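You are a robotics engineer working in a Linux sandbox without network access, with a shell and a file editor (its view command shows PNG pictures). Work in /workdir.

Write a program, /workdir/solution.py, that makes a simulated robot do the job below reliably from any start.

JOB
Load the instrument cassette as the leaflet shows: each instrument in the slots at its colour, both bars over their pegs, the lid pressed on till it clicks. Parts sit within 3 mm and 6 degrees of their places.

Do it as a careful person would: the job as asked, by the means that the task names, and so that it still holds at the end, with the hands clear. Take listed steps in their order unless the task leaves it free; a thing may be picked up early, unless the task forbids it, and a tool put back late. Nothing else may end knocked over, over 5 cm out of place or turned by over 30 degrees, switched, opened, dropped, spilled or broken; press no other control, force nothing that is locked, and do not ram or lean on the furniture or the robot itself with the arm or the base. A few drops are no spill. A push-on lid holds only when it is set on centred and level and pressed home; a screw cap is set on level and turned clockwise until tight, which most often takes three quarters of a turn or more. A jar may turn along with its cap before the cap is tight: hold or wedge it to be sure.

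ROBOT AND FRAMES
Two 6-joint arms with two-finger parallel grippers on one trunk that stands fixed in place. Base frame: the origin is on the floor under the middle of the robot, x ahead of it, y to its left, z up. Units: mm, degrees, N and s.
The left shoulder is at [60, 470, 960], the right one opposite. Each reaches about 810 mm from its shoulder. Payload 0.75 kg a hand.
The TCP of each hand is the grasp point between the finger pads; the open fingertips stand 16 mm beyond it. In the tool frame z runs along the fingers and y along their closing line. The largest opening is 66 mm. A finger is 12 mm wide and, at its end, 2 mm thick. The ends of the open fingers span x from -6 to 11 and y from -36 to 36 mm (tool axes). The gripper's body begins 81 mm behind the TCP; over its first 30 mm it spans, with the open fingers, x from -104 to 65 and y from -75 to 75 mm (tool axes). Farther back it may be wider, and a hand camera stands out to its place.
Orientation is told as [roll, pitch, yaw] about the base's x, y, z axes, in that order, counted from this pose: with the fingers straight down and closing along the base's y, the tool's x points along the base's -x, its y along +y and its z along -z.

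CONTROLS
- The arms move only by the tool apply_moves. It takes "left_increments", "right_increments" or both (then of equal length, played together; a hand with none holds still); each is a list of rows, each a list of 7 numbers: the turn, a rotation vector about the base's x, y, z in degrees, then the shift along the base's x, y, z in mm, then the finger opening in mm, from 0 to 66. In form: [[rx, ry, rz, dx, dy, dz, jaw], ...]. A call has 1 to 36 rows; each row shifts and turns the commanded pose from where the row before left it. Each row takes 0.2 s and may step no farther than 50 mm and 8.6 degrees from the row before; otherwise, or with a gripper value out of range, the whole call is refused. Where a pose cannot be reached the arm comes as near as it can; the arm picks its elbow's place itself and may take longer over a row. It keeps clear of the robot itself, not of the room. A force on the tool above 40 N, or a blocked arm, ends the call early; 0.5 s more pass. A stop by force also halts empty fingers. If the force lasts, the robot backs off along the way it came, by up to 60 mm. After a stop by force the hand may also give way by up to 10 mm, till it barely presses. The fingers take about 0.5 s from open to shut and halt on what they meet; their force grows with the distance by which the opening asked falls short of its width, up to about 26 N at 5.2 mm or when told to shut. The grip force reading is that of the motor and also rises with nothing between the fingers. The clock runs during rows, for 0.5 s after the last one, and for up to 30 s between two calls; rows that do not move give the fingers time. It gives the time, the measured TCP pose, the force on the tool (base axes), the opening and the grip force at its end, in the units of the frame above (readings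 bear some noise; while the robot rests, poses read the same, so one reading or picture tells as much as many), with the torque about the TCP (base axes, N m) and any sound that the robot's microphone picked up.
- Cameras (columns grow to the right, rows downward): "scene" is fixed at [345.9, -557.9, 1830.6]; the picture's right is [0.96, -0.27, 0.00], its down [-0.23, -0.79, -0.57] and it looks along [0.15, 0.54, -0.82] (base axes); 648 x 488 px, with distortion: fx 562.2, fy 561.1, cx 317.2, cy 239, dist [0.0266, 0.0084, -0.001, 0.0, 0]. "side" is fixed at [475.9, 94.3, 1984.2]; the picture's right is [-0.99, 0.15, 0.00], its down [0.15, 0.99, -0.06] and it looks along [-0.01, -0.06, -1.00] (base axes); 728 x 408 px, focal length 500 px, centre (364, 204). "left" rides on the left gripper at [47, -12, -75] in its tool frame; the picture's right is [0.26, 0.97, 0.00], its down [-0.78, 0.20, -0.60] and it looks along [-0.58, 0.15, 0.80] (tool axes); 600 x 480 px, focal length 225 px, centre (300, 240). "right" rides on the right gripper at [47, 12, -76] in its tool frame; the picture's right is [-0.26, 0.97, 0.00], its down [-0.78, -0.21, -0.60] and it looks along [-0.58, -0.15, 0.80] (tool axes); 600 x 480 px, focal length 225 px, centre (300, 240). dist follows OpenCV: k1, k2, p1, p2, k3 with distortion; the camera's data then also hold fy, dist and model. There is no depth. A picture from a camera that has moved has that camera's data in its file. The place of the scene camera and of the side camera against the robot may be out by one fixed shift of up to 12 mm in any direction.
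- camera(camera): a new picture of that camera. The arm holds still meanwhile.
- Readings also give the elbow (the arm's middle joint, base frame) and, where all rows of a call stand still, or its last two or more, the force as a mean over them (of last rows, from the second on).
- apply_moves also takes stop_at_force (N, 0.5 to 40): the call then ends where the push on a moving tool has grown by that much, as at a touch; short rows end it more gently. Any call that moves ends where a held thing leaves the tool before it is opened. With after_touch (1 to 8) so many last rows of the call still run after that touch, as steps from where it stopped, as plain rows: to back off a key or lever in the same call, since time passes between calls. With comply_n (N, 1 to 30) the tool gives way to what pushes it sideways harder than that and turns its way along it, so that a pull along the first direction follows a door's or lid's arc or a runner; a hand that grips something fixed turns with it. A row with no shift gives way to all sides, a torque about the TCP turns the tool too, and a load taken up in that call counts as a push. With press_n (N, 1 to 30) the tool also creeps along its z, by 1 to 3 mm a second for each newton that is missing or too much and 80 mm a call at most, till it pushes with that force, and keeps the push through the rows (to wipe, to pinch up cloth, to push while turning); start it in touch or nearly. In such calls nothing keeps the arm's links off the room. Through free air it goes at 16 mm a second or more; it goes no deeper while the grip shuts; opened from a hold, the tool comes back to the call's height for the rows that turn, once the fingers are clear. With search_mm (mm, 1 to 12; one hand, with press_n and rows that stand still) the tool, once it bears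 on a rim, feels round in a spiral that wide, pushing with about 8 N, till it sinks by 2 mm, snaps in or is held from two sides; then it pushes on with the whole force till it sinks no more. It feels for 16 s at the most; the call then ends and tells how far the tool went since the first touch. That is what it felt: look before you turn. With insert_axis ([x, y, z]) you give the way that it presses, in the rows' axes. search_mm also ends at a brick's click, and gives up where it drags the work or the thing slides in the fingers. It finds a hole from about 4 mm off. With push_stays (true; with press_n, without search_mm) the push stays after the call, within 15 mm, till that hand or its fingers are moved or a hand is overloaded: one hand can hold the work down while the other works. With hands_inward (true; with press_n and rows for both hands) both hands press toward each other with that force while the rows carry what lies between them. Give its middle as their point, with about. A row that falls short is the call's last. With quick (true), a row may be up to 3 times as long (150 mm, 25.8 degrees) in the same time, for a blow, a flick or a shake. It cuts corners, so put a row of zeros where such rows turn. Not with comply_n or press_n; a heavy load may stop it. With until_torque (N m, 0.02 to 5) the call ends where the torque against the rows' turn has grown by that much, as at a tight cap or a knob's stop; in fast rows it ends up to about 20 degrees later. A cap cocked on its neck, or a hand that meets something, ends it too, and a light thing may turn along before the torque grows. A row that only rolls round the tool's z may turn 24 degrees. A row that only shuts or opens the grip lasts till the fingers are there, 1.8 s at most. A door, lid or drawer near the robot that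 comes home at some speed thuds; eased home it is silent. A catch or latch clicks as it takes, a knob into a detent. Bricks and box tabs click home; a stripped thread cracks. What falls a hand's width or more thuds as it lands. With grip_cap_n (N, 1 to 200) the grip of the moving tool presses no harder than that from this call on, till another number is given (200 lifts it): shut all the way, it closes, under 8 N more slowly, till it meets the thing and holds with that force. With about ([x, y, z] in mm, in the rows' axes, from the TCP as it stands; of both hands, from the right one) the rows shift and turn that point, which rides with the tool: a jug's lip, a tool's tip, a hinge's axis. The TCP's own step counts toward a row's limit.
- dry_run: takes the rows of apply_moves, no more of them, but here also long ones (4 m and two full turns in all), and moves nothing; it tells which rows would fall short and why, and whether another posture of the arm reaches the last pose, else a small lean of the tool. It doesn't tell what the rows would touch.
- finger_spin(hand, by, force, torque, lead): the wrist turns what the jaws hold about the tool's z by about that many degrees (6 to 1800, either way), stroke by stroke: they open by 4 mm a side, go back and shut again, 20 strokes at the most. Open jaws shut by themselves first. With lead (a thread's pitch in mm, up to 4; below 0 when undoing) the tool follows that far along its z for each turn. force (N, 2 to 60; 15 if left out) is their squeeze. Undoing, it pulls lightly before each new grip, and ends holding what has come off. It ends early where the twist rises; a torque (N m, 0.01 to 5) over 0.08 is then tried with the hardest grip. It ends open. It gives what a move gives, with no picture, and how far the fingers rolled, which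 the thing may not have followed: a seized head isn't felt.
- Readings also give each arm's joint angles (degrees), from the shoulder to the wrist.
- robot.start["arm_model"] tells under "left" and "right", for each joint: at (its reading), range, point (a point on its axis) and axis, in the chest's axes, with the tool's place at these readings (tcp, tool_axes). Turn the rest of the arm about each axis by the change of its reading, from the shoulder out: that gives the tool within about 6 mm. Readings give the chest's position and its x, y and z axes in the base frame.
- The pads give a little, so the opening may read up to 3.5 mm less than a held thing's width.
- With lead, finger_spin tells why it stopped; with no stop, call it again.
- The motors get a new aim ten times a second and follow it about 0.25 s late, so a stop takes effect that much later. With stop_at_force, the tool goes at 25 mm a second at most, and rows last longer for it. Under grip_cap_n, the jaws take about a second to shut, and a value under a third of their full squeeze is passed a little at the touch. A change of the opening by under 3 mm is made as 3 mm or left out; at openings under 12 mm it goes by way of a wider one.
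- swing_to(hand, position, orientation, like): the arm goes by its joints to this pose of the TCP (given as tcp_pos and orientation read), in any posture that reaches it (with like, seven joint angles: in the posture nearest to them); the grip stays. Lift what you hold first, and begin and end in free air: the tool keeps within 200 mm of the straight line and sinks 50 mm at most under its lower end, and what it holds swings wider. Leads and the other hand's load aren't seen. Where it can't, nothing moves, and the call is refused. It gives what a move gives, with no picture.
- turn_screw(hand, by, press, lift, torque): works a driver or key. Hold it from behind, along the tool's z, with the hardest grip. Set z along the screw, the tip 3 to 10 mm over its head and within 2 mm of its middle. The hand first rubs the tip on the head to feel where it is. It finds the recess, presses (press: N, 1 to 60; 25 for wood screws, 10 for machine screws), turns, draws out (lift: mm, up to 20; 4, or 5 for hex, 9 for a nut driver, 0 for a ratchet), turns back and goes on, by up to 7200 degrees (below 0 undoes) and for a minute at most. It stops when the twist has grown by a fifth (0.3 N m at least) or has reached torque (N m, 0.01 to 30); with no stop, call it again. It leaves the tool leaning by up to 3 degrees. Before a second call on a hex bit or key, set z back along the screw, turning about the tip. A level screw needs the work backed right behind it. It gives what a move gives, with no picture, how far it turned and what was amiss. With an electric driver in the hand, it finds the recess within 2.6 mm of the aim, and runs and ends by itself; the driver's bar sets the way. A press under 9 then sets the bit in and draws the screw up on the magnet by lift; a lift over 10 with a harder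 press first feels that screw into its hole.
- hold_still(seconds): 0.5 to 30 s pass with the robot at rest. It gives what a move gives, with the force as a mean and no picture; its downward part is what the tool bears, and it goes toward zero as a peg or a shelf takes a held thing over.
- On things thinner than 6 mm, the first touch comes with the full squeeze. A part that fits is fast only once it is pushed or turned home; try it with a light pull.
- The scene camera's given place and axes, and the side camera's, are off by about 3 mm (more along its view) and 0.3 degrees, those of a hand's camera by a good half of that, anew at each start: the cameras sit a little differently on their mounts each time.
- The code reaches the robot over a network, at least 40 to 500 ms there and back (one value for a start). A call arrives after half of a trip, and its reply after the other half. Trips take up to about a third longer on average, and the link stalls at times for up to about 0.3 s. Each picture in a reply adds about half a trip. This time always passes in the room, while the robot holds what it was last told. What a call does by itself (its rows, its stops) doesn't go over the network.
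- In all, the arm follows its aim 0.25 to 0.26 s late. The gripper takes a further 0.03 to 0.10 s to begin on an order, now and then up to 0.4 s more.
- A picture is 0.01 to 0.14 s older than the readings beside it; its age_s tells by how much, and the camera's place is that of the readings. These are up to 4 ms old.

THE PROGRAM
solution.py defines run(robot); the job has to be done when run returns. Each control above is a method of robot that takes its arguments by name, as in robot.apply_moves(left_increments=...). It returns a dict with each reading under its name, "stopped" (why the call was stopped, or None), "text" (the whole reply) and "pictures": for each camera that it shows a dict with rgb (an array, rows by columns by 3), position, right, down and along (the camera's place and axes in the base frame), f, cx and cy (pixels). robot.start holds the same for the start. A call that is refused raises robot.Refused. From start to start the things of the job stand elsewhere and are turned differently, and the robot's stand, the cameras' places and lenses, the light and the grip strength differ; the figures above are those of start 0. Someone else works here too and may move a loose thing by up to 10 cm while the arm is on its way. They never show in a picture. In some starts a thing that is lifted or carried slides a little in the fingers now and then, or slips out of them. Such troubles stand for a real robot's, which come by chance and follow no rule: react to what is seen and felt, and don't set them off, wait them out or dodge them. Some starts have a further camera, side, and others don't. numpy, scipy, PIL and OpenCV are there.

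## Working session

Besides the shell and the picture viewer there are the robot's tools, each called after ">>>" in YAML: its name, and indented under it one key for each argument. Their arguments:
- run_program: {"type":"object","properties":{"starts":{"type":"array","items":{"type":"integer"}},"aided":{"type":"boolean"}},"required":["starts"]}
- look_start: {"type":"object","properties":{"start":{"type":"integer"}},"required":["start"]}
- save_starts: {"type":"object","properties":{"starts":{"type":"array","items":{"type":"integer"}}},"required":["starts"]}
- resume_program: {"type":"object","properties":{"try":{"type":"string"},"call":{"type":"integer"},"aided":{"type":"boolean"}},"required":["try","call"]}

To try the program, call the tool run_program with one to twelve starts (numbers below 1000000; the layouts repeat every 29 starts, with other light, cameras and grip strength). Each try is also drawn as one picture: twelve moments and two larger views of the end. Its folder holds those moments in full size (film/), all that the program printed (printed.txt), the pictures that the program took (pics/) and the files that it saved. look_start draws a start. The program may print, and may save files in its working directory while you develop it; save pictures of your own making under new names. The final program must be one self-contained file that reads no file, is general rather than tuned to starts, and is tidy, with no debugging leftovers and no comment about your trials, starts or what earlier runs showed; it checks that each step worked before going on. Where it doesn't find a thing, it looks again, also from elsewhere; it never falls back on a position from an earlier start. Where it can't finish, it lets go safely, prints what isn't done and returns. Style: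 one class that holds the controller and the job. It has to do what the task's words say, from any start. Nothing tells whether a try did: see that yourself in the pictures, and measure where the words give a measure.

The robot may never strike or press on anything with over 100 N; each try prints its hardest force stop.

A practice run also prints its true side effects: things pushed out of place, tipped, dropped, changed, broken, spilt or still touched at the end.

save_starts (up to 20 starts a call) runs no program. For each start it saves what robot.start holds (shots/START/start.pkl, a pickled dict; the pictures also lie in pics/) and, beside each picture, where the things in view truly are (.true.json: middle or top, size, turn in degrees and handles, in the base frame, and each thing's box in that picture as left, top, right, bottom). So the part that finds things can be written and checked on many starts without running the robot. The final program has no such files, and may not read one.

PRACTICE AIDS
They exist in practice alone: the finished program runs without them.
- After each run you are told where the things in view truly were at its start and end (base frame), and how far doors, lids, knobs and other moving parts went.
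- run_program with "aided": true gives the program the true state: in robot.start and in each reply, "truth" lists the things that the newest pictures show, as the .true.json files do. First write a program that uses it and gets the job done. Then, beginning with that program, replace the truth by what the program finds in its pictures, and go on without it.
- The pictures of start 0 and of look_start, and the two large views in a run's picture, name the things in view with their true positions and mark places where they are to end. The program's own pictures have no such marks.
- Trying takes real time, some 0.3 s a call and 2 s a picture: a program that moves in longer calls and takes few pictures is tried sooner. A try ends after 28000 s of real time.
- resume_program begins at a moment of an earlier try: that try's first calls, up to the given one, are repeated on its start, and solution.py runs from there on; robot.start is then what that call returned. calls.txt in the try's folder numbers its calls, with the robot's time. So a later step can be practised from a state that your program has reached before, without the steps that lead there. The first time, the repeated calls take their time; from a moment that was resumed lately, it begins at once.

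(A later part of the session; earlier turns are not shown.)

>>> run_program:
  starts: [148,162,168,152,167,165,166,170,171,172,173,158]

```text
start 148: the program ran to its end; ended at 794 s after 377 calls; force stops 0; side effects: none; picture: runs/029_start148/film.png
truly, at the start (base frame, mm): blue mirror middle [510.0, 249.0, 925.0], turned -96.0 degrees; red explorer middle [505.0, 343.0, 925.0], turned -96.0 degrees; green scaler middle [489.0, 189.0, 925.0], turned -96.0 degrees; yellow excavator middle [502.0, 312.0, 925.0], turned -96.0 degrees; purple plugger middle [492.0, 220.0, 925.0], turned -96.0 degrees; orange burnisher middle [499.0, 281.0, 925.0], turned -96.0 degrees; retaining bar middle [640.0, 240.0, 921.0], turned -96.0 degrees; retaining bar middle [620.0, 41.0, 921.0], turned -96.0 degrees; cassette lid middle [475.0, -159.0, 922.0], turned -96.0 degrees; instrument cassette middle [477.0, 63.0, 927.0], turned -96.0 degrees; instrument board middle [515.0, 47.0, 914.0], turned -96.0 degrees
truly, at the end (base frame, mm): blue mirror middle [498.0, 123.0, 926.0], turned -96.0 degrees; red explorer middle [480.0, 100.0, 926.0], turned -96.0 degrees; green scaler middle [478.0, 75.0, 926.0], turned -96.0 degrees; yellow excavator middle [476.0, 50.0, 926.0], turned -96.0 degrees; purple plugger middle [473.0, 25.0, 926.0], turned -96.0 degrees; orange burnisher middle [470.0, 0.0, 926.0], turned -96.0 degrees; retaining bar middle [511.0, 59.0, 936.0], turned -96.0 degrees; retaining bar middle [443.0, 66.0, 936.0], turned -96.0 degrees; cassette lid middle [477.0, 62.0, 953.0], turned -96.0 degrees; folded scrub top middle [718.0, -454.0, 929.0], turned -94.0 degrees; folded scrub top middle [724.0, -450.0, 909.0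], turned -97.0 degrees; instrument cassette middle [477.0, 62.0, 927.0], turned -96.0 degrees
ok blu 0.3 1.9 c100 p10
ok sec 0.2 -0.5 c269 p7
The cassette is loaded and closed.

start 162: the program ran to its end; ended at 569 s after 290 calls; force stops 0; side effects: none; picture: runs/029_start162/film.png
truly, at the start (base frame, mm): blue mirror middle [524.0, 248.0, 925.0], turned -96.0 degrees; red explorer middle [519.0, 342.0, 925.0], turned -96.0 degrees; green scaler middle [503.0, 188.0, 925.0], turned -96.0 degrees; yellow excavator middle [516.0, 311.0, 925.0], turned -96.0 degrees; purple plugger middle [506.0, 218.0, 925.0], turned -96.0 degrees; orange burnisher middle [513.0, 280.0, 925.0], turned -96.0 degrees; retaining bar middle [654.0, 238.0, 921.0], turned -96.0 degrees; retaining bar middle [633.0, 39.0, 921.0], turned -96.0 degrees; cassette lid middle [487.0, -160.0, 922.0], turned -96.0 degrees
truly, at the end (base frame, mm): blue mirror middle [510.0, 122.0, 926.0], turned -96.0 degrees; red explorer middle [492.0, 99.0, 926.0], turned -96.0 degrees; green scaler middle [491.0, 74.0, 926.0], turned -96.0 degrees; yellow excavator middle [486.0, 49.0, 926.0], turned -96.0 degrees; purple plugger middle [485.0, 24.0, 926.0], turned -96.0 degrees; orange burnisher middle [482.0, -1.0, 926.0], turned -96.0 degrees; retaining bar middle [523.0, 58.0, 936.0], turned -96.0 degrees; retaining bar middle [456.0, 65.0, 936.0], turned -96.0 degrees; cassette lid middle [490.0, 61.0, 953.0], turned -96.0 degrees; folded scrub top middle [728.0, -457.0, 929.0], turned -95.0 degrees; folded scrub top middle [734.0, -453.0, 909.0], turned -97.0 degrees; instrument cassette middle [490.0, 61.0, 927.0], turned -96.0 degrees
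The cassette is loaded and closed.

start 168: the program ran to its end; ended at 610 s after 304 calls; force stops 0; side effects: none; picture: runs/029_start168/film.png
truly, at the start (base frame, mm): blue mirror middle [560.0, 302.0, 925.0], turned -89.0 degrees; red explorer middle [544.0, 395.0, 925.0], turned -89.0 degrees; green scaler middle [546.0, 240.0, 925.0], turned -89.0 degrees; yellow excavator middle [545.0, 364.0, 925.0], turned -89.0 degrees; purple plugger middle [546.0, 271.0, 925.0], turned -89.0 degrees; orange burnisher middle [545.0, 333.0, 925.0], turned -89.0 degrees; retaining bar middle [690.0, 308.0, 921.0], turned -89.0 degrees; retaining bar middle [692.0, 108.0, 921.0], turned -89.0 degrees; cassette lid middle [525.0, -142.0, 920.0], turned 177.0 degrees; instrument cassette middle [547.0, 114.0, 927.0], turned -89.0 degrees; instrument board middle [587.0, 102.0, 914.0], turned -89.0 degrees
truly, at the end (base frame, mm): blue mirror middle [562.0, 177.0, 926.0], turned -89.0 degrees; red explorer middle [547.0, 151.0, 926.0], turned -89.0 degrees; green scaler middle [547.0, 126.0, 926.0], turned -89.0 degrees; yellow excavator middle [547.0, 101.0, 926.0], turned -89.0 degrees; purple plugger middle [547.0, 77.0, 926.0], turned -89.0 degrees; orange burnisher middle [548.0, 51.0, 926.0], turned -89.0 degrees; retaining bar middle [581.0, 114.0, 936.0], turned -90.0 degrees; retaining bar middle [734.0, 110.0, 913.0], turned -75.0 degrees; cassette lid middle [525.0, -142.0, 920.0], turned 177.0 degrees; instrument cassette middle [547.0, 114.0, 927.0], turned -89.0 degrees
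second bar: the fingers didn't get hold of it
second bar: there is no way to grip it
second bar: there is no way to grip it
second bar: there is no way to grip it
second bar: there is no way to grip it
second bar: there is no way to grip it
second bar: there is no way to grip it
second bar: there is no way to grip it
second bar: there is no way to grip it
second bar: there is no way to grip it
FAILED sec 222.8 -28.1 c234 p11
giving up on the second bar
Not in place: second bar, lid

start 152: the program ran to its end; ended at 865 s after 428 calls; force stops 0; side effects: none; picture: runs/029_start152/film.png
truly, at the start (base frame, mm): blue mirror middle [469.0, 217.0, 925.0], turned -86.0 degrees; red explorer middle [447.0, 308.0, 925.0], turned -86.0 degrees; green scaler middle [458.0, 154.0, 925.0], turned -86.0 degrees; yellow excavator middle [449.0, 278.0, 925.0], turned -86.0 degrees; purple plugger middle [456.0, 185.0, 925.0], turned -86.0 degrees; orange burnisher middle [452.0, 247.0, 925.0], turned -86.0 degrees; retaining bar middle [598.0, 231.0, 921.0], turned -86.0 degrees; retaining bar middle [613.0, 31.0, 921.0], turned -86.0 degrees; cassette lid middle [504.0, -191.0, 922.0], turned -86.0 degrees; instrument cassette middle [468.0, 28.0, 927.0], turned -86.0 degrees; instrument board middle [509.0, 19.0, 914.0], turned -86.0 degrees
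truly, at the end (base frame, mm): blue mirror middle [476.0, 94.0, 926.0], turned -87.0 degrees; red explorer middle [463.0, 68.0, 926.0], turned -87.0 degrees; green scaler middle [464.0, 43.0, 926.0], turned -87.0 degrees; yellow excavator middle [466.0, 18.0, 926.0], turned -87.0 degrees; purple plugger middle [467.0, -7.0, 926.0], turned -87.0 degrees; orange burnisher middle [469.0, -32.0, 926.0], turned -87.0 degrees; retaining bar middle [499.0, 32.0, 936.0], turned -87.0 degrees; retaining bar middle [431.0, 28.0, 936.0], turned -87.0 degrees; cassette lid middle [465.0, 30.0, 953.0], turned -87.0 degrees; rumpled scrub top middle [690.0, 515.0, 944.0], its own corners (two of the hem, then the upper outer ends) [[705.0, 422.0, 903.0], [670.0, 524.0, 902.0], [824.0, 445.0, 912.0], [635.0, 442.0, 901.0]], the middle of its top edge [714.0, 628.0, 905.0], 12% lying open
  CASSETTE MOVED [-3.7  2.7  0.   0.   0.  -1.3]
ok sec 0.7 0.3 c229 p19
The cassette is loaded and closed.

start 167: the program ran to its end; ended at 719 s after 357 calls; force stops 0; side effects: none; picture: runs/029_start167/film.png
truly, at the start (base frame, mm): blue mirror middle [468.0, 234.0, 925.0], turned -97.0 degrees; red explorer middle [464.0, 328.0, 925.0], turned -97.0 degrees; green scaler middle [446.0, 174.0, 925.0], turned -97.0 degrees; yellow excavator middle [460.0, 297.0, 925.0], turned -97.0 degrees; purple plugger middle [449.0, 205.0, 925.0], turned -97.0 degrees; orange burnisher middle [457.0, 266.0, 925.0], turned -97.0 degrees; retaining bar middle [598.0, 223.0, 921.0], turned -97.0 degrees; retaining bar middle [574.0, 24.0, 921.0], turned -97.0 degrees; cassette lid middle [365.0, -162.0, 922.0], turned -92.0 degrees; instrument cassette middle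 [431.0, 48.0, 927.0], turned -97.0 degrees; instrument board middle [469.0, 32.0, 914.0], turned -97.0 degrees
truly, at the end (base frame, mm): blue mirror middle [453.0, 109.0, 926.0], turned -97.0 degrees; red explorer middle [435.0, 85.0, 926.0], turned -97.0 degrees; green scaler middle [433.0, 60.0, 926.0], turned -97.0 degrees; yellow excavator middle [428.0, 36.0, 926.0], turned -97.0 degrees; purple plugger middle [427.0, 11.0, 926.0], turned -97.0 degrees; orange burnisher middle [423.0, -14.0, 926.0], turned -97.0 degrees; retaining bar middle [465.0, 44.0, 936.0], turned -97.0 degrees; retaining bar middle [397.0, 52.0, 936.0], turned -97.0 degrees; cassette lid middle [431.0, 48.0, 953.0], turned -97.0 degrees; folded scrub top middle [664.0, -473.0, 929.0], turned -95.0 degrees; folded scrub top middle [670.0, -469.0, 909.0], turned -98.0 degrees; rumpled scrub top middle [741.0, 485.0, 944.0], its own corners (two of the hem, then the upper outer ends) [[739.0, 391.0, 903.0], [724.0, 498.0, 902.0], [860.0, 390.0, 912.0], [674.0, 423.0, 901.0]], the middle of its top edge [786.0, 591.0, 905.0], 12% lying open; instrument cassette middle [431.0, 48.0, 927.0], turned -97.0 degrees
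ok sec 0.6 -0.9 c239 p7
The cassette is loaded and closed.

start 165: the program ran to its end; ended at 553 s after 300 calls; force stops 0; side effects: none; picture: runs/029_start165/film.png
truly, at the start (base frame, mm): blue mirror middle [481.0, 196.0, 925.0], turned -95.0 degrees; red explorer middle [474.0, 290.0, 925.0], turned -95.0 degrees; green scaler middle [461.0, 135.0, 925.0], turned -95.0 degrees; yellow excavator middle [472.0, 259.0, 925.0], turned -95.0 degrees; purple plugger middle [464.0, 166.0, 925.0], turned -95.0 degrees; orange burnisher middle [469.0, 228.0, 925.0], turned -95.0 degrees; retaining bar middle [611.0, 189.0, 921.0], turned -95.0 degrees; retaining bar middle [594.0, -10.0, 921.0], turned -95.0 degrees; cassette lid middle [452.0, -213.0, 922.0], turned -95.0 degrees; instrument cassette middle [451.0, 9.0, 927.0], turned -95.0 degrees; instrument board middle [489.0, -6.0, 914.0], turned -95.0 degrees
truly, at the end (base frame, mm): blue mirror middle [471.0, 71.0, 926.0], turned -95.0 degrees; red explorer middle [454.0, 47.0, 926.0], turned -95.0 degrees; green scaler middle [451.0, 22.0, 926.0], turned -95.0 degrees; yellow excavator middle [450.0, -3.0, 926.0], turned -95.0 degrees; purple plugger middle [447.0, -28.0, 926.0], turned -95.0 degrees; orange burnisher middle [447.0, -52.0, 926.0], turned -95.0 degrees; retaining bar middle [485.0, 7.0, 936.0], turned -95.0 degrees; retaining bar middle [417.0, 13.0, 936.0], turned -95.0 degrees; cassette lid middle [451.0, 10.0, 953.0], turned -95.0 degrees; folded scrub top middle [700.0, -504.0, 929.0], turned -94.0 degrees; folded scrub top middle [706.0, -500.0, 909.0], turned -96.0 degrees; rumpled scrub top middle [747.0, 455.0, 944.0], its own corners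 (two of the hem, then the upper outer ends) [[747.0, 361.0, 903.0], [729.0, 468.0, 902.0], [869.0, 364.0, 912.0], [681.0, 392.0, 901.0]], the middle of its top edge [788.0, 563.0, 905.0], 12% lying open
ok lid 0.7 0.3 c258 p7
The cassette is loaded and closed.

start 166: the program ran to its end; ended at 518 s after 298 calls; force stops 0; side effects: none; picture: runs/029_start166/film.png
truly, at the start (base frame, mm): blue mirror middle [460.0, 245.0, 925.0], turned -92.0 degrees; red explorer middle [448.0, 339.0, 925.0], turned -92.0 degrees; green scaler middle [443.0, 184.0, 925.0], turned -92.0 degrees; yellow excavator middle [447.0, 308.0, 925.0], turned -92.0 degrees; purple plugger middle [444.0, 215.0, 925.0], turned -92.0 degrees; orange burnisher middle [446.0, 277.0, 925.0], turned -92.0 degrees; retaining bar middle [590.0, 245.0, 921.0], turned -92.0 degrees; retaining bar middle [584.0, 46.0, 921.0], turned -92.0 degrees; cassette lid middle [452.0, -164.0, 922.0], turned -92.0 degrees; instrument cassette middle [439.0, 57.0, 927.0], turned -92.0 degrees; instrument board middle [478.0, 44.0, 914.0], turned -92.0 degrees
truly, at the end (base frame, mm): blue mirror middle [455.0, 120.0, 926.0], turned -92.0 degrees; red explorer middle [439.0, 96.0, 926.0], turned -92.0 degrees; green scaler middle [438.0, 70.0, 926.0], turned -92.0 degrees; yellow excavator middle [437.0, 46.0, 926.0], turned -92.0 degrees; purple plugger middle [437.0, 21.0, 926.0], turned -92.0 degrees; orange burnisher middle [437.0, -4.0, 926.0], turned -92.0 degrees; retaining bar middle [472.0, 57.0, 936.0], turned -92.0 degrees; retaining bar middle [404.0, 59.0, 936.0], turned -92.0 degrees; cassette lid middle [438.0, 58.0, 953.0], turned -92.0 degrees;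 rumpled scrub top middle [711.0, 518.0, 944.0], its own corners (two of the hem, then the upper outer ends) [[716.0, 424.0, 903.0], [693.0, 530.0, 902.0], [838.0, 434.0, 912.0], [649.0, 451.0, 901.0]], the middle of its top edge [747.0, 628.0, 905.0], 12% lying open; folded scrub top middle [714.0, -442.0, 929.0], turned -91.0 degrees; folded scrub top middle [720.0, -438.0, 909.0], turned -93.0 degrees; instrument cassette middle [438.0, 58.0, 927.0], turned -92.0 degrees
ok fir 1.2 0.1 c181 p6
The cassette is loaded and closed.

start 170: the program ran to its end; ended at 612 s after 304 calls; force stops 0; side effects: none; picture: runs/029_start170/film.png
truly, at the start (base frame, mm): blue mirror middle [477.0, 229.0, 925.0], turned -94.0 degrees; red explorer middle [469.0, 323.0, 925.0], turned -94.0 degrees; green scaler middle [459.0, 168.0, 925.0], turned -94.0 degrees; yellow excavator middle [467.0, 292.0, 925.0], turned -94.0 degrees; purple plugger middle [461.0, 199.0, 925.0], turned -94.0 degrees; orange burnisher middle [465.0, 261.0, 925.0], turned -94.0 degrees; retaining bar middle [608.0, 225.0, 921.0], turned -94.0 degrees; retaining bar middle [595.0, 26.0, 921.0], turned -94.0 degrees; cassette lid middle [423.0, -196.0, 922.0], turned -94.0 degrees; instrument cassette middle [451.0, 42.0, 927.0], turned -94.0 degrees; instrument board middle [490.0, 28.0, 914.0], turned -94.0 degrees
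truly, at the end (base frame, mm): blue mirror middle [469.0, 104.0, 926.0], turned -94.0 degrees; red explorer middle [454.0, 80.0, 926.0], turned -94.0 degrees; green scaler middle [451.0, 55.0, 926.0], turned -94.0 degrees; yellow excavator middle [450.0, 30.0, 926.0], turned -94.0 degrees; purple plugger middle [449.0, 5.0, 926.0], turned -94.0 degrees; orange burnisher middle [447.0, -20.0, 926.0], turned -94.0 degrees; retaining bar middle [484.0, 40.0, 936.0], turned -94.0 degrees; retaining bar middle [416.0, 44.0, 936.0], turned -94.0 degrees; cassette lid middle [450.0, 42.0, 953.0], turned -93.0 degrees; folded scrub top middle [710.0, -466.0, 929.0], turned -92.0 degrees; folded scrub top middle [716.0, -462.0, 909.0], turned -95.0 degrees; instrument cassette middle [450.0, 42.0, 927.0], turned -94.0 degrees; rumpled scrub top middle [738.0, 494.0, 944.0], its own corners (two of the hem, then the upper outer ends) [[740.0, 400.0, 903.0], [720.0, 506.0, 902.0], [861.0, 406.0, 912.0], [674.0, 429.0, 901.0]], the middle of its top edge [777.0, 602.0, 905.0], 12% lying open
The cassette is loaded and closed.

start 171: the program ran to its end; ended at 792 s after 416 calls; force stops 0; side effects: none; picture: runs/029_start171/film.png
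truly, at the start (base frame, mm): blue mirror middle [513.0, 216.0, 925.0], turned -100.0 degrees; red explorer middle [514.0, 310.0, 925.0], turned -100.0 degrees; green scaler middle [488.0, 158.0, 925.0], turned -100.0 degrees; yellow excavator middle [509.0, 280.0, 925.0], turned -100.0 degrees; purple plugger middle [493.0, 188.0, 925.0], turned -100.0 degrees; orange burnisher middle [504.0, 249.0, 925.0], turned -100.0 degrees; retaining bar middle [642.0, 198.0, 921.0], turned -100.0 degrees; retaining bar middle [608.0, 1.0, 921.0], turned -100.0 degrees; cassette lid middle [448.0, -188.0, 922.0], turned -100.0 degrees; instrument cassette middle [466.0, 33.0, 927.0], turned -100.0 degrees; instrument board middle [503.0, 14.0, 914.0], turned -100.0 degrees; folded scrub top middle [669.0, -500.0, 929.0], turned -99.0 degrees; folded scrub top middle [675.0, -497.0, 909.0], turned -101.0 degrees
truly, at the end (base frame, mm): blue mirror middle [492.0, 92.0, 926.0], turned -100.0 degrees; red explorer middle [472.0, 70.0, 926.0], turned -100.0 degrees; green scaler middle [468.0, 45.0, 926.0], turned -100.0 degrees; yellow excavator middle [463.0, 20.0, 926.0], turned -99.0 degrees; purple plugger middle [459.0, -4.0, 926.0], turned -100.0 degrees; orange burnisher middle [454.0, -29.0, 926.0], turned -100.0 degrees; retaining bar middle [499.0, 27.0, 936.0], turned -100.0 degrees; retaining bar middle [432.0, 38.0, 936.0], turned -100.0 degrees; cassette lid middle [466.0, 33.0, 953.0], turned -100.0 degrees; folded scrub top middle [669.0, -500.0, 929.0], turned -99.0 degrees; folded scrub top middle [675.0, -497.0, 909.0], turned -101.0 degrees
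ok fir 2.1 0.9 c206 p9
   !! 325 stopped in row 7 (right hand): the held thing left the tool; the commanded pose is now the measured one | ['stopped in row 7 (right hand): the held thing left the tool; the commanded pose is now the measured one']
second bar: the right arm was stopped: stopped in row 7 (right hand): the held thing left the tool; the commanded pose is now the measured one
ok sec 0.3 -0.3 c308 p8
The cassette is loaded and closed.

start 172: the program ran to its end; ended at 577 s after 320 calls; force stops 0; side effects: none; picture: runs/029_start172/film.png
truly, at the start (base frame, mm): blue mirror middle [419.0, 242.0, 925.0], turned -82.0 degrees; red explorer middle [391.0, 332.0, 925.0], turned -82.0 degrees; green scaler middle [413.0, 179.0, 925.0], turned -82.0 degrees; yellow excavator middle [395.0, 301.0, 925.0], turned -82.0 degrees; purple plugger middle [408.0, 209.0, 925.0], turned -82.0 degrees; orange burnisher middle [400.0, 271.0, 925.0], turned -82.0 degrees; retaining bar middle [547.0, 265.0, 921.0], turned -82.0 degrees; retaining bar middle [576.0, 67.0, 921.0], turned -82.0 degrees; cassette lid middle [482.0, -162.0, 922.0], turned -82.0 degrees; instrument cassette middle [431.0, 53.0, 927.0], turned -82.0 degrees; instrument board middle [472.0, 47.0, 914.0], turned -82.0 degrees
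truly, at the end (base frame, mm): blue mirror middle [438.0, 130.0, 926.0], turned -84.0 degrees; red explorer middle [425.0, 103.0, 926.0], turned -84.0 degrees; green scaler middle [427.0, 79.0, 926.0], turned -84.0 degrees; yellow excavator middle [428.0, 53.0, 926.0], turned -84.0 degrees; purple plugger middle [433.0, 29.0, 926.0], turned -84.0 degrees; orange burnisher middle [436.0, 4.0, 926.0], turned -84.0 degrees; retaining bar middle [463.0, 70.0, 936.0], turned -84.0 degrees; retaining bar middle [395.0, 63.0, 936.0], turned -84.0 degrees; cassette lid middle [428.0, 66.0, 953.0], turned -84.0 degrees; rumpled scrub top middle [618.0, 555.0, 944.0], its own corners (two of the hem, then the upper outer ends) [[640.0, 463.0, 903.0], [598.0, 563.0, 902.0], [758.0, 494.0, 912.0], [569.0, 478.0, 901.0]], the middle of its top edge [635.0, 669.0, 905.0], 12% lying open; instrument cassette middle [428.0, 66.0, 927.0], turned -84.0 degrees
  CASSETTE MOVED [-0.5  4.5  0.   0.   0.  -1.2]
  CASSETTE MOVED [-2.3 11.6  0.   0.   0.  -2.6]
ok sec 0.4 -0.6 c221 p6
The cassette is loaded and closed.

start 173: the program ran to its end; ended at 651 s after 330 calls; force stops 0; side effects: none; picture: runs/029_start173/film.png
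truly, at the start (base frame, mm): blue mirror middle [480.0, 306.0, 925.0], turned -77.0 degrees; red explorer middle [445.0, 393.0, 925.0], turned -77.0 degrees; green scaler middle [479.0, 242.0, 925.0], turned -77.0 degrees; yellow excavator middle [452.0, 363.0, 925.0], turned -77.0 degrees; purple plugger middle [472.0, 272.0, 925.0], turned -77.0 degrees; orange burnisher middle [459.0, 333.0, 925.0], turned -77.0 degrees; retaining bar middle [606.0, 338.0, 921.0], turned -77.0 degrees; retaining bar middle [650.0, 143.0, 921.0], turned -77.0 degrees; cassette lid middle [575.0, -93.0, 922.0], turned -77.0 degrees; instrument cassette middle [507.0, 118.0, 927.0], turned -77.0 degrees; instrument board middle [549.0, 115.0, 914.0], turned -77.0 degrees
truly, at the end (base frame, mm): blue mirror middle [508.0, 182.0, 926.0], turned -77.0 degrees; red explorer middle [499.0, 154.0, 926.0], turned -77.0 degrees; green scaler middle [506.0, 130.0, 926.0], turned -77.0 degrees; yellow excavator middle [511.0, 106.0, 926.0], turned -77.0 degrees; purple plugger middle [517.0, 82.0, 926.0], turned -77.0 degrees; orange burnisher middle [522.0, 57.0, 926.0], turned -77.0 degrees; retaining bar middle [542.0, 125.0, 936.0], turned -77.0 degrees; retaining bar middle [476.0, 110.0, 936.0], turned -77.0 degrees; cassette lid middle [508.0, 118.0, 953.0], turned -77.0 degrees; instrument cassette middle [508.0, 118.0, 927.0], turned -77.0 degrees; rumpled scrub top middle [655.0, 633.0, 944.0], its own corners (two of the hem, then the upper outer ends) [[684.0, 543.0, 903.0], [634.0, 639.0, 902.0], [799.0, 583.0, 912.0], [612.0, 553.0, 901.0]], the middle of its top edge [662.0, 748.0, 905.0], 12% lying open; instrument board middle [549.0, 115.0, 914.0], turned -77.0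 degrees
ok lid 1.4 0.3 c250 p10
The cassette is loaded and closed.

start 158: the program ran to its end; ended at 677 s after 376 calls; force stops 0; side effects: none; picture: runs/029_start158/film.png
truly, at the start (base frame, mm): blue mirror middle [535.0, 220.0, 925.0], turned -101.0 degrees; red explorer middle [538.0, 314.0, 925.0], turned -101.0 degrees; green scaler middle [508.0, 162.0, 925.0], turned -101.0 degrees; yellow excavator middle [532.0, 284.0, 925.0], turned -101.0 degrees; purple plugger middle [514.0, 193.0, 925.0], turned -101.0 degrees; orange burnisher middle [526.0, 254.0, 925.0], turned -101.0 degrees; retaining bar middle [663.0, 200.0, 921.0], turned -101.0 degrees; retaining bar middle [625.0, 3.0, 921.0], turned -101.0 degrees; cassette lid middle [461.0, -183.0, 922.0], turned -101.0 degrees; instrument cassette middle [484.0, 38.0, 927.0], turned -101.0 degrees; instrument board middle [521.0, 18.0, 914.0], turned -101.0 degrees
truly, at the end (base frame, mm): blue mirror middle [511.0, 97.0, 926.0], turned -101.0 degrees; red explorer middle [491.0, 75.0, 926.0], turned -101.0 degrees; green scaler middle [486.0, 51.0, 926.0], turned -101.0 degrees; yellow excavator middle [481.0, 26.0, 926.0], turned -101.0 degrees; purple plugger middle [477.0, 2.0, 926.0], turned -101.0 degrees; orange burnisher middle [470.0, -22.0, 926.0], turned -101.0 degrees; retaining bar middle [517.0, 32.0, 936.0], turned -101.0 degrees; retaining bar middle [450.0, 45.0, 936.0], turned -101.0 degrees; cassette lid middle [483.0, 38.0, 953.0], turned -101.0 degrees; folded scrub top middle [676.0, -499.0, 929.0], turned -100.0 degrees; folded scrub top middle [682.0, -496.0, 909.0], turned -102.0 degrees
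ok sec 0.1 -0.6 c242 p12
The cassette is loaded and closed.
```

```bash
cd /workdir && grep -n "PLAN second" runs/029_start168/log.txt | head -1; awk '/PLAN second/{f=1} f' runs/029_start168/log.txt | head -30 | cut -c1-220; echo; awk '/PLAN second/{f=1} /PLAN lid/{f=0} f' runs/029_start152/log.txt | grep -v floor | cut -c1-220 | head -70
```

```text
176:234 PLAN second bar left z [ 0.58  0.43 -0.69] y [ 0.4  -0.89 -0.22] off -78.0 jaw 27.6 goal [ 42.4  42.4  37.5   0.    0.  -45. ] 1.4
234 PLAN second bar left z [ 0.58  0.43 -0.69] y [ 0.4  -0.89 -0.22] off -78.0 jaw 27.6 goal [ 42.4  42.4  37.5   0.    0.  -45. ] 1.4
239     floor v50 l (20, 43, 121, 10, 14) [ 0.85 -0.56  0.27 -0.11  0.11 -0.07] mount [ 2.47 -0.79 -1.93]
239    spot v50 second bar [145.9  -7.5   8.2   0.    0.  -90.1] ((300, 297, 300, -0.5, 1), array([ 0.64, -0.79]))
241     floor v51 l (24, 31, 84, 5, 7) [ 0.13  0.22  0.03  0.08 -0.03 -0.06] mount [ 2.65 -0.77 -2.11]
241    spot v51 second bar [145.8  -7.9   7.8   0.    0.  -90.1] ((296, 288, 300, -0.61, 1), array([ 0.79, -0.87]))
245    settle True 3 [ 0.5  1.3 -2.1  0.6  1.3 -2.3] -> [-0.1  0.5  1.5 -0.2  0.4 -0.2] F [9.2, -2.4, -0.1]
246    lower -0.6 1 [ 0.7  2.7  0.4  0.7  2.7 -1.5] F [-3.8, 1.9, 1.2]
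248    settle False 2 [ 0.7  2.7  0.4  0.7  2.7 -1.5] -> [3.8 0.5 3.6 3.7 0.5 3.5] F [0.3, 2.0, -2.4]
249    jaw 0 0.0 23.7
251    jaw 7.0 6.1 0.1
257     floor v52 l (64, 146, 324, 36, 36) [-0.23  0.34  0.18  0.07  0.02  0.05] mount [ 1.87 -0.75 -1.5 ]
257    spot v52 second bar [189.2  -6.3  -4.9   0.1  -3.  -75.7] ((239, 221, 300, -0.82, 0), array([-0.08,  1.16]))
257 NO PLAN second bar 1.2
259    jaw 66 65.9 0.0
262     floor v53 l (66, 135, 306, 36, 36) [ 0.17  0.14  0.02 -0.    0.   -0.03] mount [ 1.95 -0.74 -1.74]
262    spot v53 second bar [187.4  -5.8  -1.8   0.   -3.9 -75.2] ((242, 229, 300, -0.91, 0), array([0.13, 0.52]))
262 NO PLAN second bar 1.1
264    jaw 66 65.9 0.1
267     floor v54 l (65, 134, 321, 36, 36) [ 0.02  0.33 -0.01  0.06  0.05  0.01] mount [ 1.84 -0.58 -1.77]
267    spot v54 second bar [188.2  -5.5  -4.1   0.1  -2.8 -75.8] ((220, 204, 253, -0.82, 0), array([0.15, 1.1 ]))
267 NO PLAN second bar 1.2
269    jaw 66 65.9 0.1
272     floor v55 l (68, 142, 324, 36, 36) [-0.07  0.12  0.09  0.    0.06  0.03] mount [ 1.76 -0.59 -1.65]
272    spot v55 second bar [188.7  -6.8  -4.7   0.   -3.3 -75.4] ((237, 223, 280, -0.73, 0), array([0.21, 1.19]))
272 NO PLAN second bar 1.1
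274    jaw 66 65.9 0.1
277     floor v56 l (66, 135, 313, 36, 36) [ 0.14  0.35 -0.14  0.04 -0.01  0.01] mount [ 1.76 -0.52 -1.61]
277    spot v56 second bar [189.   -5.8  -4.7  -0.   -3.  -75.7] ((242, 226, 300, -0.83, 0), array([0.11, 0.71]))
277 NO PLAN second bar 1.1
279    jaw 66 65.9 0.0

229 PLAN second bar left z [ 0.69  0.17 -0.7 ] y [ 0.14 -0.98 -0.1 ] off -25.0 jaw 28.1 goal [-34.    0.   23.5   0.    0.  -90. ] 0.2
234    spot v49 second bar [145.1  -7.2   7.5  -0.    0.  -90. ] ((300, 294, 300, 0.15, 1), array([-0.03, -0.36]))
236    spot v50 second bar [144.8  -7.1   7.4  -0.    0.  -90. ] ((300, 293, 300, 0.11, 1), array([-0.07, -0.61]))
237    settle True 0 [ 0.5  0.4 -2.6  0.4  0.4 -2.4] -> [ 0.5  0.4 -2.6  0.4  0.4 -2.4] F [1.0, -1.4, 2.0]
238    lower 0.7 1 [0.2 0.3 0.7 0.1 0.3 0.6] F [-0.3, 1.1, 1.8]
238    settle True 0 [0.2 0.3 0.7 0.1 0.3 0.6] -> [0.2 0.3 0.7 0.1 0.3 0.6] F [-0.3, 1.1, 1.8]
239    jaw 0 13.0 30.4
243    hand v51 True change [-0.82  0.46  0.13  0.   -0.    1.55] at [-31.7  -0.6  53.2   0.2   0.2 -88.5] w 13.0 ((235, 224, 236, 0.22, 1), array([-1.23,  0.42,  0.  ,  0.51, -0.76]))
246    hand v52 True change [ 0.17  0.08  0.    0.   -0.   -0.1 ] at [-32.8  -1.   40.    1.5   0.9 -90.4] w 13.0 ((235, 221, 237, 0.19, 0), array([-0.25,  0.07,  0.  ,  0.45, -0.78]))
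254    settle True 8 [ 0.3 -0.7  3.5  1.4 -0.7  3.4] -> [-0.1 -0.3  2.1 -0.3 -0.3  0.9] F [0.6, -0.1, -1.5]
256    lower 6.2 2 [ 1.4 -1.3  7.9  0.6 -1.3  4.5] F [-7.9, 8.2, 11.9]
258    hand v53 True change [-0.11 -0.13  0.16  0.   -0.   -0.39] at [-32.    0.2  37.5   1.7   0.8 -90.4] w 12.9 ((235, 226, 236, 0.11, 1), array([-0.34, -0.15,  0.  ,  0.4 , -0.32]))
262    settle True 4 [1.2 0.5 0.8 2.1 0.5 1. ] -> [ 0.1 -0.5 -0.7  0.1 -0.5 -0.4] F [-1.3, 1.7, 0.1]
264    lower 6.0 2 [ 1.7 -1.2  7.   1.  -1.2  5.1] F [-4.2, 7.1, 8.6]
266    hand v54 True change [-0.17 -0.11  0.04  0.   -0.   -0.14] at [-31.2  -0.8  41.3   1.6   1.3 -89.8] w 12.9 ((235, 222, 238, 0.14, 1), array([-0.63, -0.12,  0.  ,  0.36, -0.78]))
269    settle True 3 [ 2.8 -0.5  5.3  2.2 -0.5  4.1] -> [ 0.2  0.  -0.5  0.5  0.  -0.4] F [0.3, -1.3, 1.8]
272    lower 2.5 3 [ 1.4 -0.5  3.2  1.5 -0.5  1.9] F [-3.9, 4.7, 10.4]
273    jaw 19.8 19.8 0.1
279    spot v55 second bar [-32.1  -0.3  28.1  -0.   -3.6 -90.8] ((300, 276, 300, 0.31, 1), array([-0.69,  3.82]))
279 PLAN second bar left z [ 0.5   0.   -0.87] y [-0. -1. -0.] off 20.0 jaw 26.0 goal [-34.    0.   23.5   0.    0.  -90. ] 0.2
284    spot v56 second bar [-32.6   0.   28.    0.   -3.4 -90.7] ((300, 294, 300, 0.11, 1), array([0.49, 3.51]))
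286    spot v57 second bar [-32.6   0.1  27.9  -0.   -3.4 -90.8] ((300, 291, 300, 0.12, 1), array([0.33, 3.41]))
288    settle True 1 [0.1 0.2 4.2 0.2 0.2 4. ] -> [0.5 0.2 2.5 0.6 0.3 2.3] F [0.3, -0.7, 1.4]
289    lower -1.8 1 [-0.4  0.7 -1.8 -0.4  0.7 -1.9] F [-0.9, 1.7, -0.5]
289    settle True 0 [-0.4  0.7 -1.8 -0.4  0.7 -1.9] -> [-0.4  0.7 -1.8 -0.4  0.7 -1.9] F [-0.9, 1.7, -0.5]
290    jaw 0 12.9 30.1
294    hand v58 True change [-4.9   0.86 -0.01 -0.   -4.23  0.2 ] at [-33.3   4.4  55.2   0.3   4.  -89.7] w 12.9 ((212, 200, 261, -1.55, 0), array([-5.39,  0.85, -0.01, -1.86, -4.61]))
297    hand v59 True change [-1.67 -0.03 -0.01 -0.    0.    0.09] at [-32.6  -0.2  45.9   1.2   1.4 -90. ] w 12.9 ((224, 215, 262, -1.51, 0), array([-1.16, -0.02, -0.  , -2.04,  0.6 ]))
309    settle False 12 [ 1.2  0.1 10.8  1.1  0.1  9.4] -> [-11.8   2.3  -9.4  -8.2   2.2  -4.1] F [-1.7, 2.3, -1.7]
312    lower 2.3 3 [-10.2  -0.4   1.2  -6.8  -0.4   3.4] F [-2.0, 4.0, 6.5]
313    jaw 16.9 16.9 0.1
320   CASSETTE MOVED [-3.7  2.7  0.   0.   0.  -1.3]
320    spot v60 second bar [-39.4 -13.   31.4  -0.    3.  -87.6] ((300, 281, 300, 0.32, 1), array([-0.41, -3.07]))
320 PLAN second bar left z [ 0.5   0.   -0.87] y [-0. -1. -0.] off 20.0 jaw 26.0 goal [-34.    0.   23.5   0.    0.  -90. ] 0.2
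325    spot v61 second bar [-39.8 -11.7  30.8   0.    5.  -88.7] ((300, 293, 300, 0.04, 1), array([ 0.31, -5.05]))
327    spot v62 second bar [-39.9 -11.2  30.6  -0.    5.4 -88.6] ((300, 292, 300, -0.03, 1), array([-0.1 , -5.53]))
328    settle True 0 [ 0.6  0.5 -1.9  0.4  0.5 -1.7] -> [ 0.6  0.5 -1.9  0.4  0.5 -1.7] F [1.4, -2.0, -1.6]
330    lower -4.2 2 [-0.3  1.6 -4.3 -0.1  1.7 -4.1] F [-2.4, 1.6, 0.0]
331    settle True 1 [-0.3  1.6 -4.3 -0.1  1.7 -4.1] -> [-0.5  0.9 -4.8 -0.3  1.  -4.7] F [-2.0, 1.2, 0.6]
332    jaw 0 12.9 30.2
336    hand v63 True change [ 0.01  0.21  0.43  0.   -0.28  0.14] at [-34.5   0.1  59.6   0.1   0.7 -89.9] w 12.9 ((259, 232, 262, 0.03, 1), array([ 0.08,  0.2 ,  0.44,  0.38, -0.24]))
339    hand v64 True change [ 0.21 -0.06 -0.13  0.    0.08 -0.06] at [-33.4  -0.9  37.    0.9   0.4 -90.2] w 12.9 ((254, 244, 259, 0.05, 1), array([ 0.29, -0.07, -0.13,  0.42,  0.13]))
346    settle True 7 [-0.  -0.6  0.4  0.5 -0.6  1.7] -> [-0.3  0.3 -0.5 -0.3  0.3  0.4] F [1.3, -2.0, -0.7]
348    lower 7.4 2 [ 0.7 -4.   9.2  0.8 -4.   5.7] F [-3.4, 6.0, 10.5]
350    hand v65 True change [-0.12  0.06  0.52  0.    1.14 -0.07] at [-33.7  -1.8  36.7   0.7  -0.1 -90.1] w 12.9 ((260, 245, 263, 0.01, 1), array([-0.03,  0.05,  0.51,  0.32,  1.2 ]))
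354    settle True 4 [-0.2 -1.5 -0.6  0.1 -1.5  2.2] -> [ 0.2 -0.5 -0.2  0.2 -0.5  2.6] F [1.1, -0.4, -0.9]
356    lower 7.7 2 [ 1.5 -3.2  8.2  1.2 -3.2  7.3] F [-4.9, 4.7, 9.8]
358    hand v66 True change [ 0.32  0.09  0.44 -0.    0.14  0.  ] at [-33.1  -2.7  40.2   0.9   1.1 -90. ] w 12.9 ((259, 242, 261, -0.04, 1), array([0.27, 0.08, 0.4 , 0.04, 0.12]))
370    settle False 12 [ 0.6 -2.4  4.7  0.6 -2.4  4. ] -> [-0.8 -0.2  0.6 -0.  -0.2  1.1] F [3.4, -2.5, -0.8]
372    lower 3.4 2 [-0.8 -0.5  3.8  0.5 -0.5  3. ] F [-2.7, 1.2, 4.2]
373    jaw 19.9 19.9 0.0
379    spot v67 second bar [-33.6  -0.6  23.8  -0.   -0.  -90.2] ((300, 264, 300, 0.21, 1), array([-0.71,  0.63]))
379 ok sec 0.7 0.3 c229 p19
381    spot v68 first bar [ 34.1  -0.6  23.1  -0.   -0.  -90.2] ((299, 279, 300, 0.42, 1), array([-0.06,  0.35]))
381    spot v68 second bar [-33.5  -0.6  24.5   0.    0.  -90.3] ((276, 272, 284, -0.34, 1), array([ 0.46, -1.06]))
```

```bash
cd /workdir && awk '/PLAN first/{f=1} /PLAN lid/{f=0} f' runs/029_start172/log.txt | cut -c1-220 | head -60; cat u6.py
```

```text
193 PLAN first bar left z [ 0.5   0.   -0.87] y [-0. -1. -0.] off 20.0 jaw 26.0 goal [ 34.    0.   23.5   0.    0.  -90. ] 0.1
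198     floor v44 l None None mount [-0.9  -0.22 -0.53]
198    spot v44 first bar [145.5 192.8   8.9   0.   -0.  -90. ] ((300, 294, 300, 0.24, 1), array([0.66, 0.8 ]))
200     floor v45 l None None mount [-0.9  -0.22 -0.53]
200    spot v45 first bar [145.8 192.9   8.9   0.   -0.  -90. ] ((300, 292, 300, 0.27, 1), array([0.93, 0.77]))
201    settle True 0 [ 0.4 -0.1 -1.   0.4 -0.1 -0.9] -> [ 0.4 -0.1 -1.   0.4 -0.1 -0.9] F [1.1, 0.6, 1.1]
202    lower -2.1 1 [-0.8 -0.4 -2.1 -0.7 -0.4 -2.1] F [-0.6, 0.1, 0.4]
202    settle True 0 [-0.8 -0.4 -2.1 -0.7 -0.4 -2.1] -> [-0.8 -0.4 -2.1 -0.7 -0.4 -2.1] F [-0.6, 0.1, 0.4]
203    jaw 0 13.0 23.0
207     floor v46 l (23, 51, 163, 12, 18) [ 0.37 -0.21 -0.01  0.2  -0.09 -0.01] mount [-0.98  0.13 -0.87]
207    hand v46 True change [ 1.18  0.06 -0.68 -0.   -1.6   0.03] at [ 32.5   1.3  54.5  -0.2   1.9 -89.8] w 13.0 ((256, 237, 255, -0.13, 1), array([ 1.14,  0.05, -0.7 ,  0.07, -1.65]))
210     floor v47 l (38, 47, 164, 17, 17) [ 0.12  0.05  0.16  0.06 -0.02 -0.01] mount [-0.92  0.17 -0.87]
210    hand v47 True change [-0.03  0.06  0.17  0.   -0.1   0.02] at [ 35.3  -0.9  36.4   0.9   0.9 -90. ] w 13.0 ((259, 239, 260, 0.02, 1), array([ 0.09,  0.05,  0.13,  0.14, -0.02]))
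212    settle True 2 [ 1.1 -0.7  0.6  1.1 -0.7  0.6] -> [-0.4 -0.2 -0.6 -0.5 -0.2 -0. ] F [2.9, -0.6, -0.9]
214    lower -0.5 2 [ 0.2 -0.  -0.5 -0.3 -0.  -0.6] F [-0.7, 0.7, 2.0]
215    jaw 20.0 20.1 0.0
221     floor v48 l (47, 124, 296, 28, 34) [ 0.01 -0.02 -0.   -0.02 -0.02 -0.03] mount [-0.9   0.11 -0.73]
221    spot v48 first bar [ 33.8   0.5  22.8  -0.   -0.  -90. ] ((300, 282, 300, 0.22, 1), array([-0.64,  0.64]))
221 ok fir 0.5 -0.7 c193 p5
221 PLAN second bar left z [ 0.59  0.08 -0.8 ] y [-0.   -0.99 -0.1 ] off 20.0 jaw 26.9 goal [-34.    0.   23.5   0.    0.  -90. ] 0.2
226     floor v49 l (21, 30, 123, 14, 17) [ 0.24 -0.09  0.43  0.16 -0.08 -0.01] mount [-0.7   0.22 -0.78]
226    spot v49 second bar [145.2  -6.9   8.5   0.   -0.  -90. ] ((300, 293, 300, 0.28, 1), array([0.06, 0.12]))
228     floor v50 l None None mount [-0.7   0.22 -0.78]
228    spot v50 second bar [145.   -6.9   8.7   0.    0.  -90. ] ((300, 293, 300, 0.2, 1), array([ 0.04, -0.01]))
231    settle True 2 [-0.8  2.3 -3.9 -0.9  2.3 -3.7] -> [-0.3  0.6  1.8 -0.2  0.6  1.6] F [0.7, -0.5, -1.5]
232    lower -2.6 1 [ 0.7  0.9 -2.5  0.4  0.9 -2.7] F [-4.0, 2.2, -0.3]
232    settle True 0 [ 0.7  0.9 -2.5  0.4  0.9 -2.7] -> [ 0.7  0.9 -2.5  0.4  0.9 -2.7] F [-4.0, 2.2, -0.3]
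233    jaw 0 13.3 23.2
237     floor v51 l (32, 55, 168, 9, 18) [-0.2  -0.11 -0.06  0.16 -0.12  0.01] mount [-1.02  0.17 -1.13]
237    hand v51 True change [ 0.09  1.47 -0.01 -0.   -0.   -0.53] at [-31.8   1.8  58.1   0.4   0.5 -90.2] w 13.0 ((184, 177, 251, -1.71, 0), array([-0.04,  1.48, -0.  , -2.84, -0.14]))
240     floor v52 l (33, 56, 170, 9, 18) [ 0.26  0.05 -0.02  0.08 -0.04  0.05] mount [-0.98  0.24 -1.15]
240    hand v52 True change [ 6.17 -0.13 -0.01 -0.   -0.    0.83] at [-33.9  -7.1  42.5   0.6   1.3 -89.3] w 13.0 ((206, 178, 254, -1.4, 0), array([ 7.41, -0.2 , -0.01, -2.23,  0.86]))
252    settle False 12 [ 0.8 -6.8  6.9 -1.  -6.8  6.2] -> [-0.6  0.3 -4.5 -0.5  0.3  0.7] F [-2.2, -1.8, -1.4]
253    lower 8.0 1 [ 0.7 -1.2  7.4  0.8 -1.2  8.6] F [-5.5, -0.1, 5.9]
255     floor v53 l (40, 53, 176, 14, 17) [-1.23  4.36  0.08  0.05 -0.06 -1.21] mount [-1.    0.24 -1.16]
255   CASSETTE MOVED [-0.5  4.5  0.   0.   0.  -1.2]
255    hand v53 True change [ 3.24  0.11 -0.01 -0.   -0.   -1.44] at [-32.5  -8.   36.3   1.4   1.3 -90. ] w 13.0 ((205, 195, 250, -1.55, 0), array([ 2.44,  0.14, -0.  , -2.07, -0.68]))
267    settle False 12 [ 1.1 -7.7  0.7  1.1 -7.7 -0.1] -> [ 2.1  0.3  4.8  1.5  0.1 -0.5] F [-2.7, 3.4, 18.1]
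269    lower -0.7 2 [ 2.8 -2.3  2.5  2.7 -2.4 -3.8] F [-3.4, 4.9, 24.2]
270    jaw 20.0 19.5 0.1
277     floor v54 l (29, 99, 287, 30, 35) [-1.99  7.91 -0.31  0.02 -0.02 -1.37] mount [-0.88  0.2  -1.05]
277   CASSETTE MOVED [-2.3 11.6  0.   0.   0.  -2.6]
277    spot v54 second bar [-33.9  -0.4  22.9  -0.   -0.  -89.9] ((300, 245, 300, 0.14, 1), array([-0.59,  1.28]))
277 ok sec 0.4 -0.6 c221 p6
279     floor v55 l (54, 109, 303, 30, 36) [ 0.09  0.06 -0.16  0.   -0.03  0.05] mount [-0.91  0.19 -0.94]
279    spot v55 first bar [ 33.9  -0.5  22.4  -0.   -0.  -90. ] ((300, 283, 300, 0.44, 1), array([-0.02,  0.07]))
279    spot v55 second bar [-33.8  -0.4  23.4  -0.    0.  -89.9] ((288, 281, 291, -0.17, 1), array([-0.01, -0.24]))
from off import *
k=load(sys.argv[1]); I=list(map(int,sys.argv[2:]))
sheet([show(k,i) for i in I],3,labels=I)
```

```bash
cd /workdir && cat off.py && python3 u6.py 029_start172 46 51 52 53
```

```text
from core import *
import pickle,glob,sys
np.set_printoptions(linewidth=200,precision=2,suppress=True)
def load(run):
    L=pickle.load(open(glob.glob(f'/workdir/runs/{run}')[0]+'/log.pkl','rb')); k=CassetteLoader(SimpleNamespace(start=L['start'])); k.L=L
    for n,a in L['arms'].items(): vars(k.arms[n]).update(a)
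    return k
def view(k,i,final=False):
    d=k.L['V'][i]; a=k.arms.get(d['name']); m=a and a.mount
    if a: a.q,a.width=d['q'],d['width']
    if np.ndim(d['pic']['rgb'])<3: d['pic']['rgb']=cv2.imdecode(d['pic']['rgb'],1)
    v=k.new_view(d['name'],d['pic']); v.index=i; v.tag=d['tag']; v.truth=d['truth']
    if not final: v.pose=d['pose']
    return v
def img(v,gain=True):
    im=v.rgb[:,:,::-1]; im=im*(235/np.percentile(im,99) if gain else 1); return np.ascontiguousarray(im.clip(0,255).astype(np.uint8))
def pts(im,uv,col=(0,0,255),r=1,k=1,o=(0,0)):
    for p in np.reshape(uv,(-1,2)):
        if np.abs(p).max()<5000: cv2.circle(im,tuple(np.round(((p-o+.5)*k-.5)*16).astype(int)),int(r*16),col,-1,cv2.LINE_AA,4)
def sheet(ims,n,name='a',labels=None):
    h=max(i.shape[0] for i in ims); w=max(i.shape[1] for i in ims); ims=[cv2.copyMakeBorder(i,0,h-i.shape[0],0,w-i.shape[1],0) for i in ims]
    for i,l in zip(ims,labels or []): cv2.putText(i,str(l),(3,14),0,.5,(0,255,255),1)
    while len(ims)%n: ims.append(ims[0]*0)
    cv2.imwrite(f'/workdir/v/{name}.png',np.vstack([np.hstack(ims[i:i+n]) for i in range(0,len(ims),n)]))
def show(k,i,crop=None,z=1):
    v=view(k,i); im=img(v); d=k.L['V'][i]; P={p.name:p for p in k.parts}
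    o=np.array(crop[:2]) if crop else np.zeros(2)
    if crop: im=im[crop[1]:crop[3],crop[0]:crop[2]]
    im=cv2.resize(im,None,fx=z,fy=z,interpolation=cv2.INTER_CUBIC)
    for n,T in d.get('fits',[]):
        if T is not None: cv2.polylines(im,[cv2.convexHull((((project(v,carry(T,P[n].hull))-o+.5)*z-.5)*16).astype(np.int32))],True,(0,0,255),1,cv2.LINE_AA,4)
    pts(im,project(v,carry(d['cassette'],[(x,y,27.5) for x in(34,-34) for y in(79,-79)])),(0,255,0),1.5,z,o)
    return im
```

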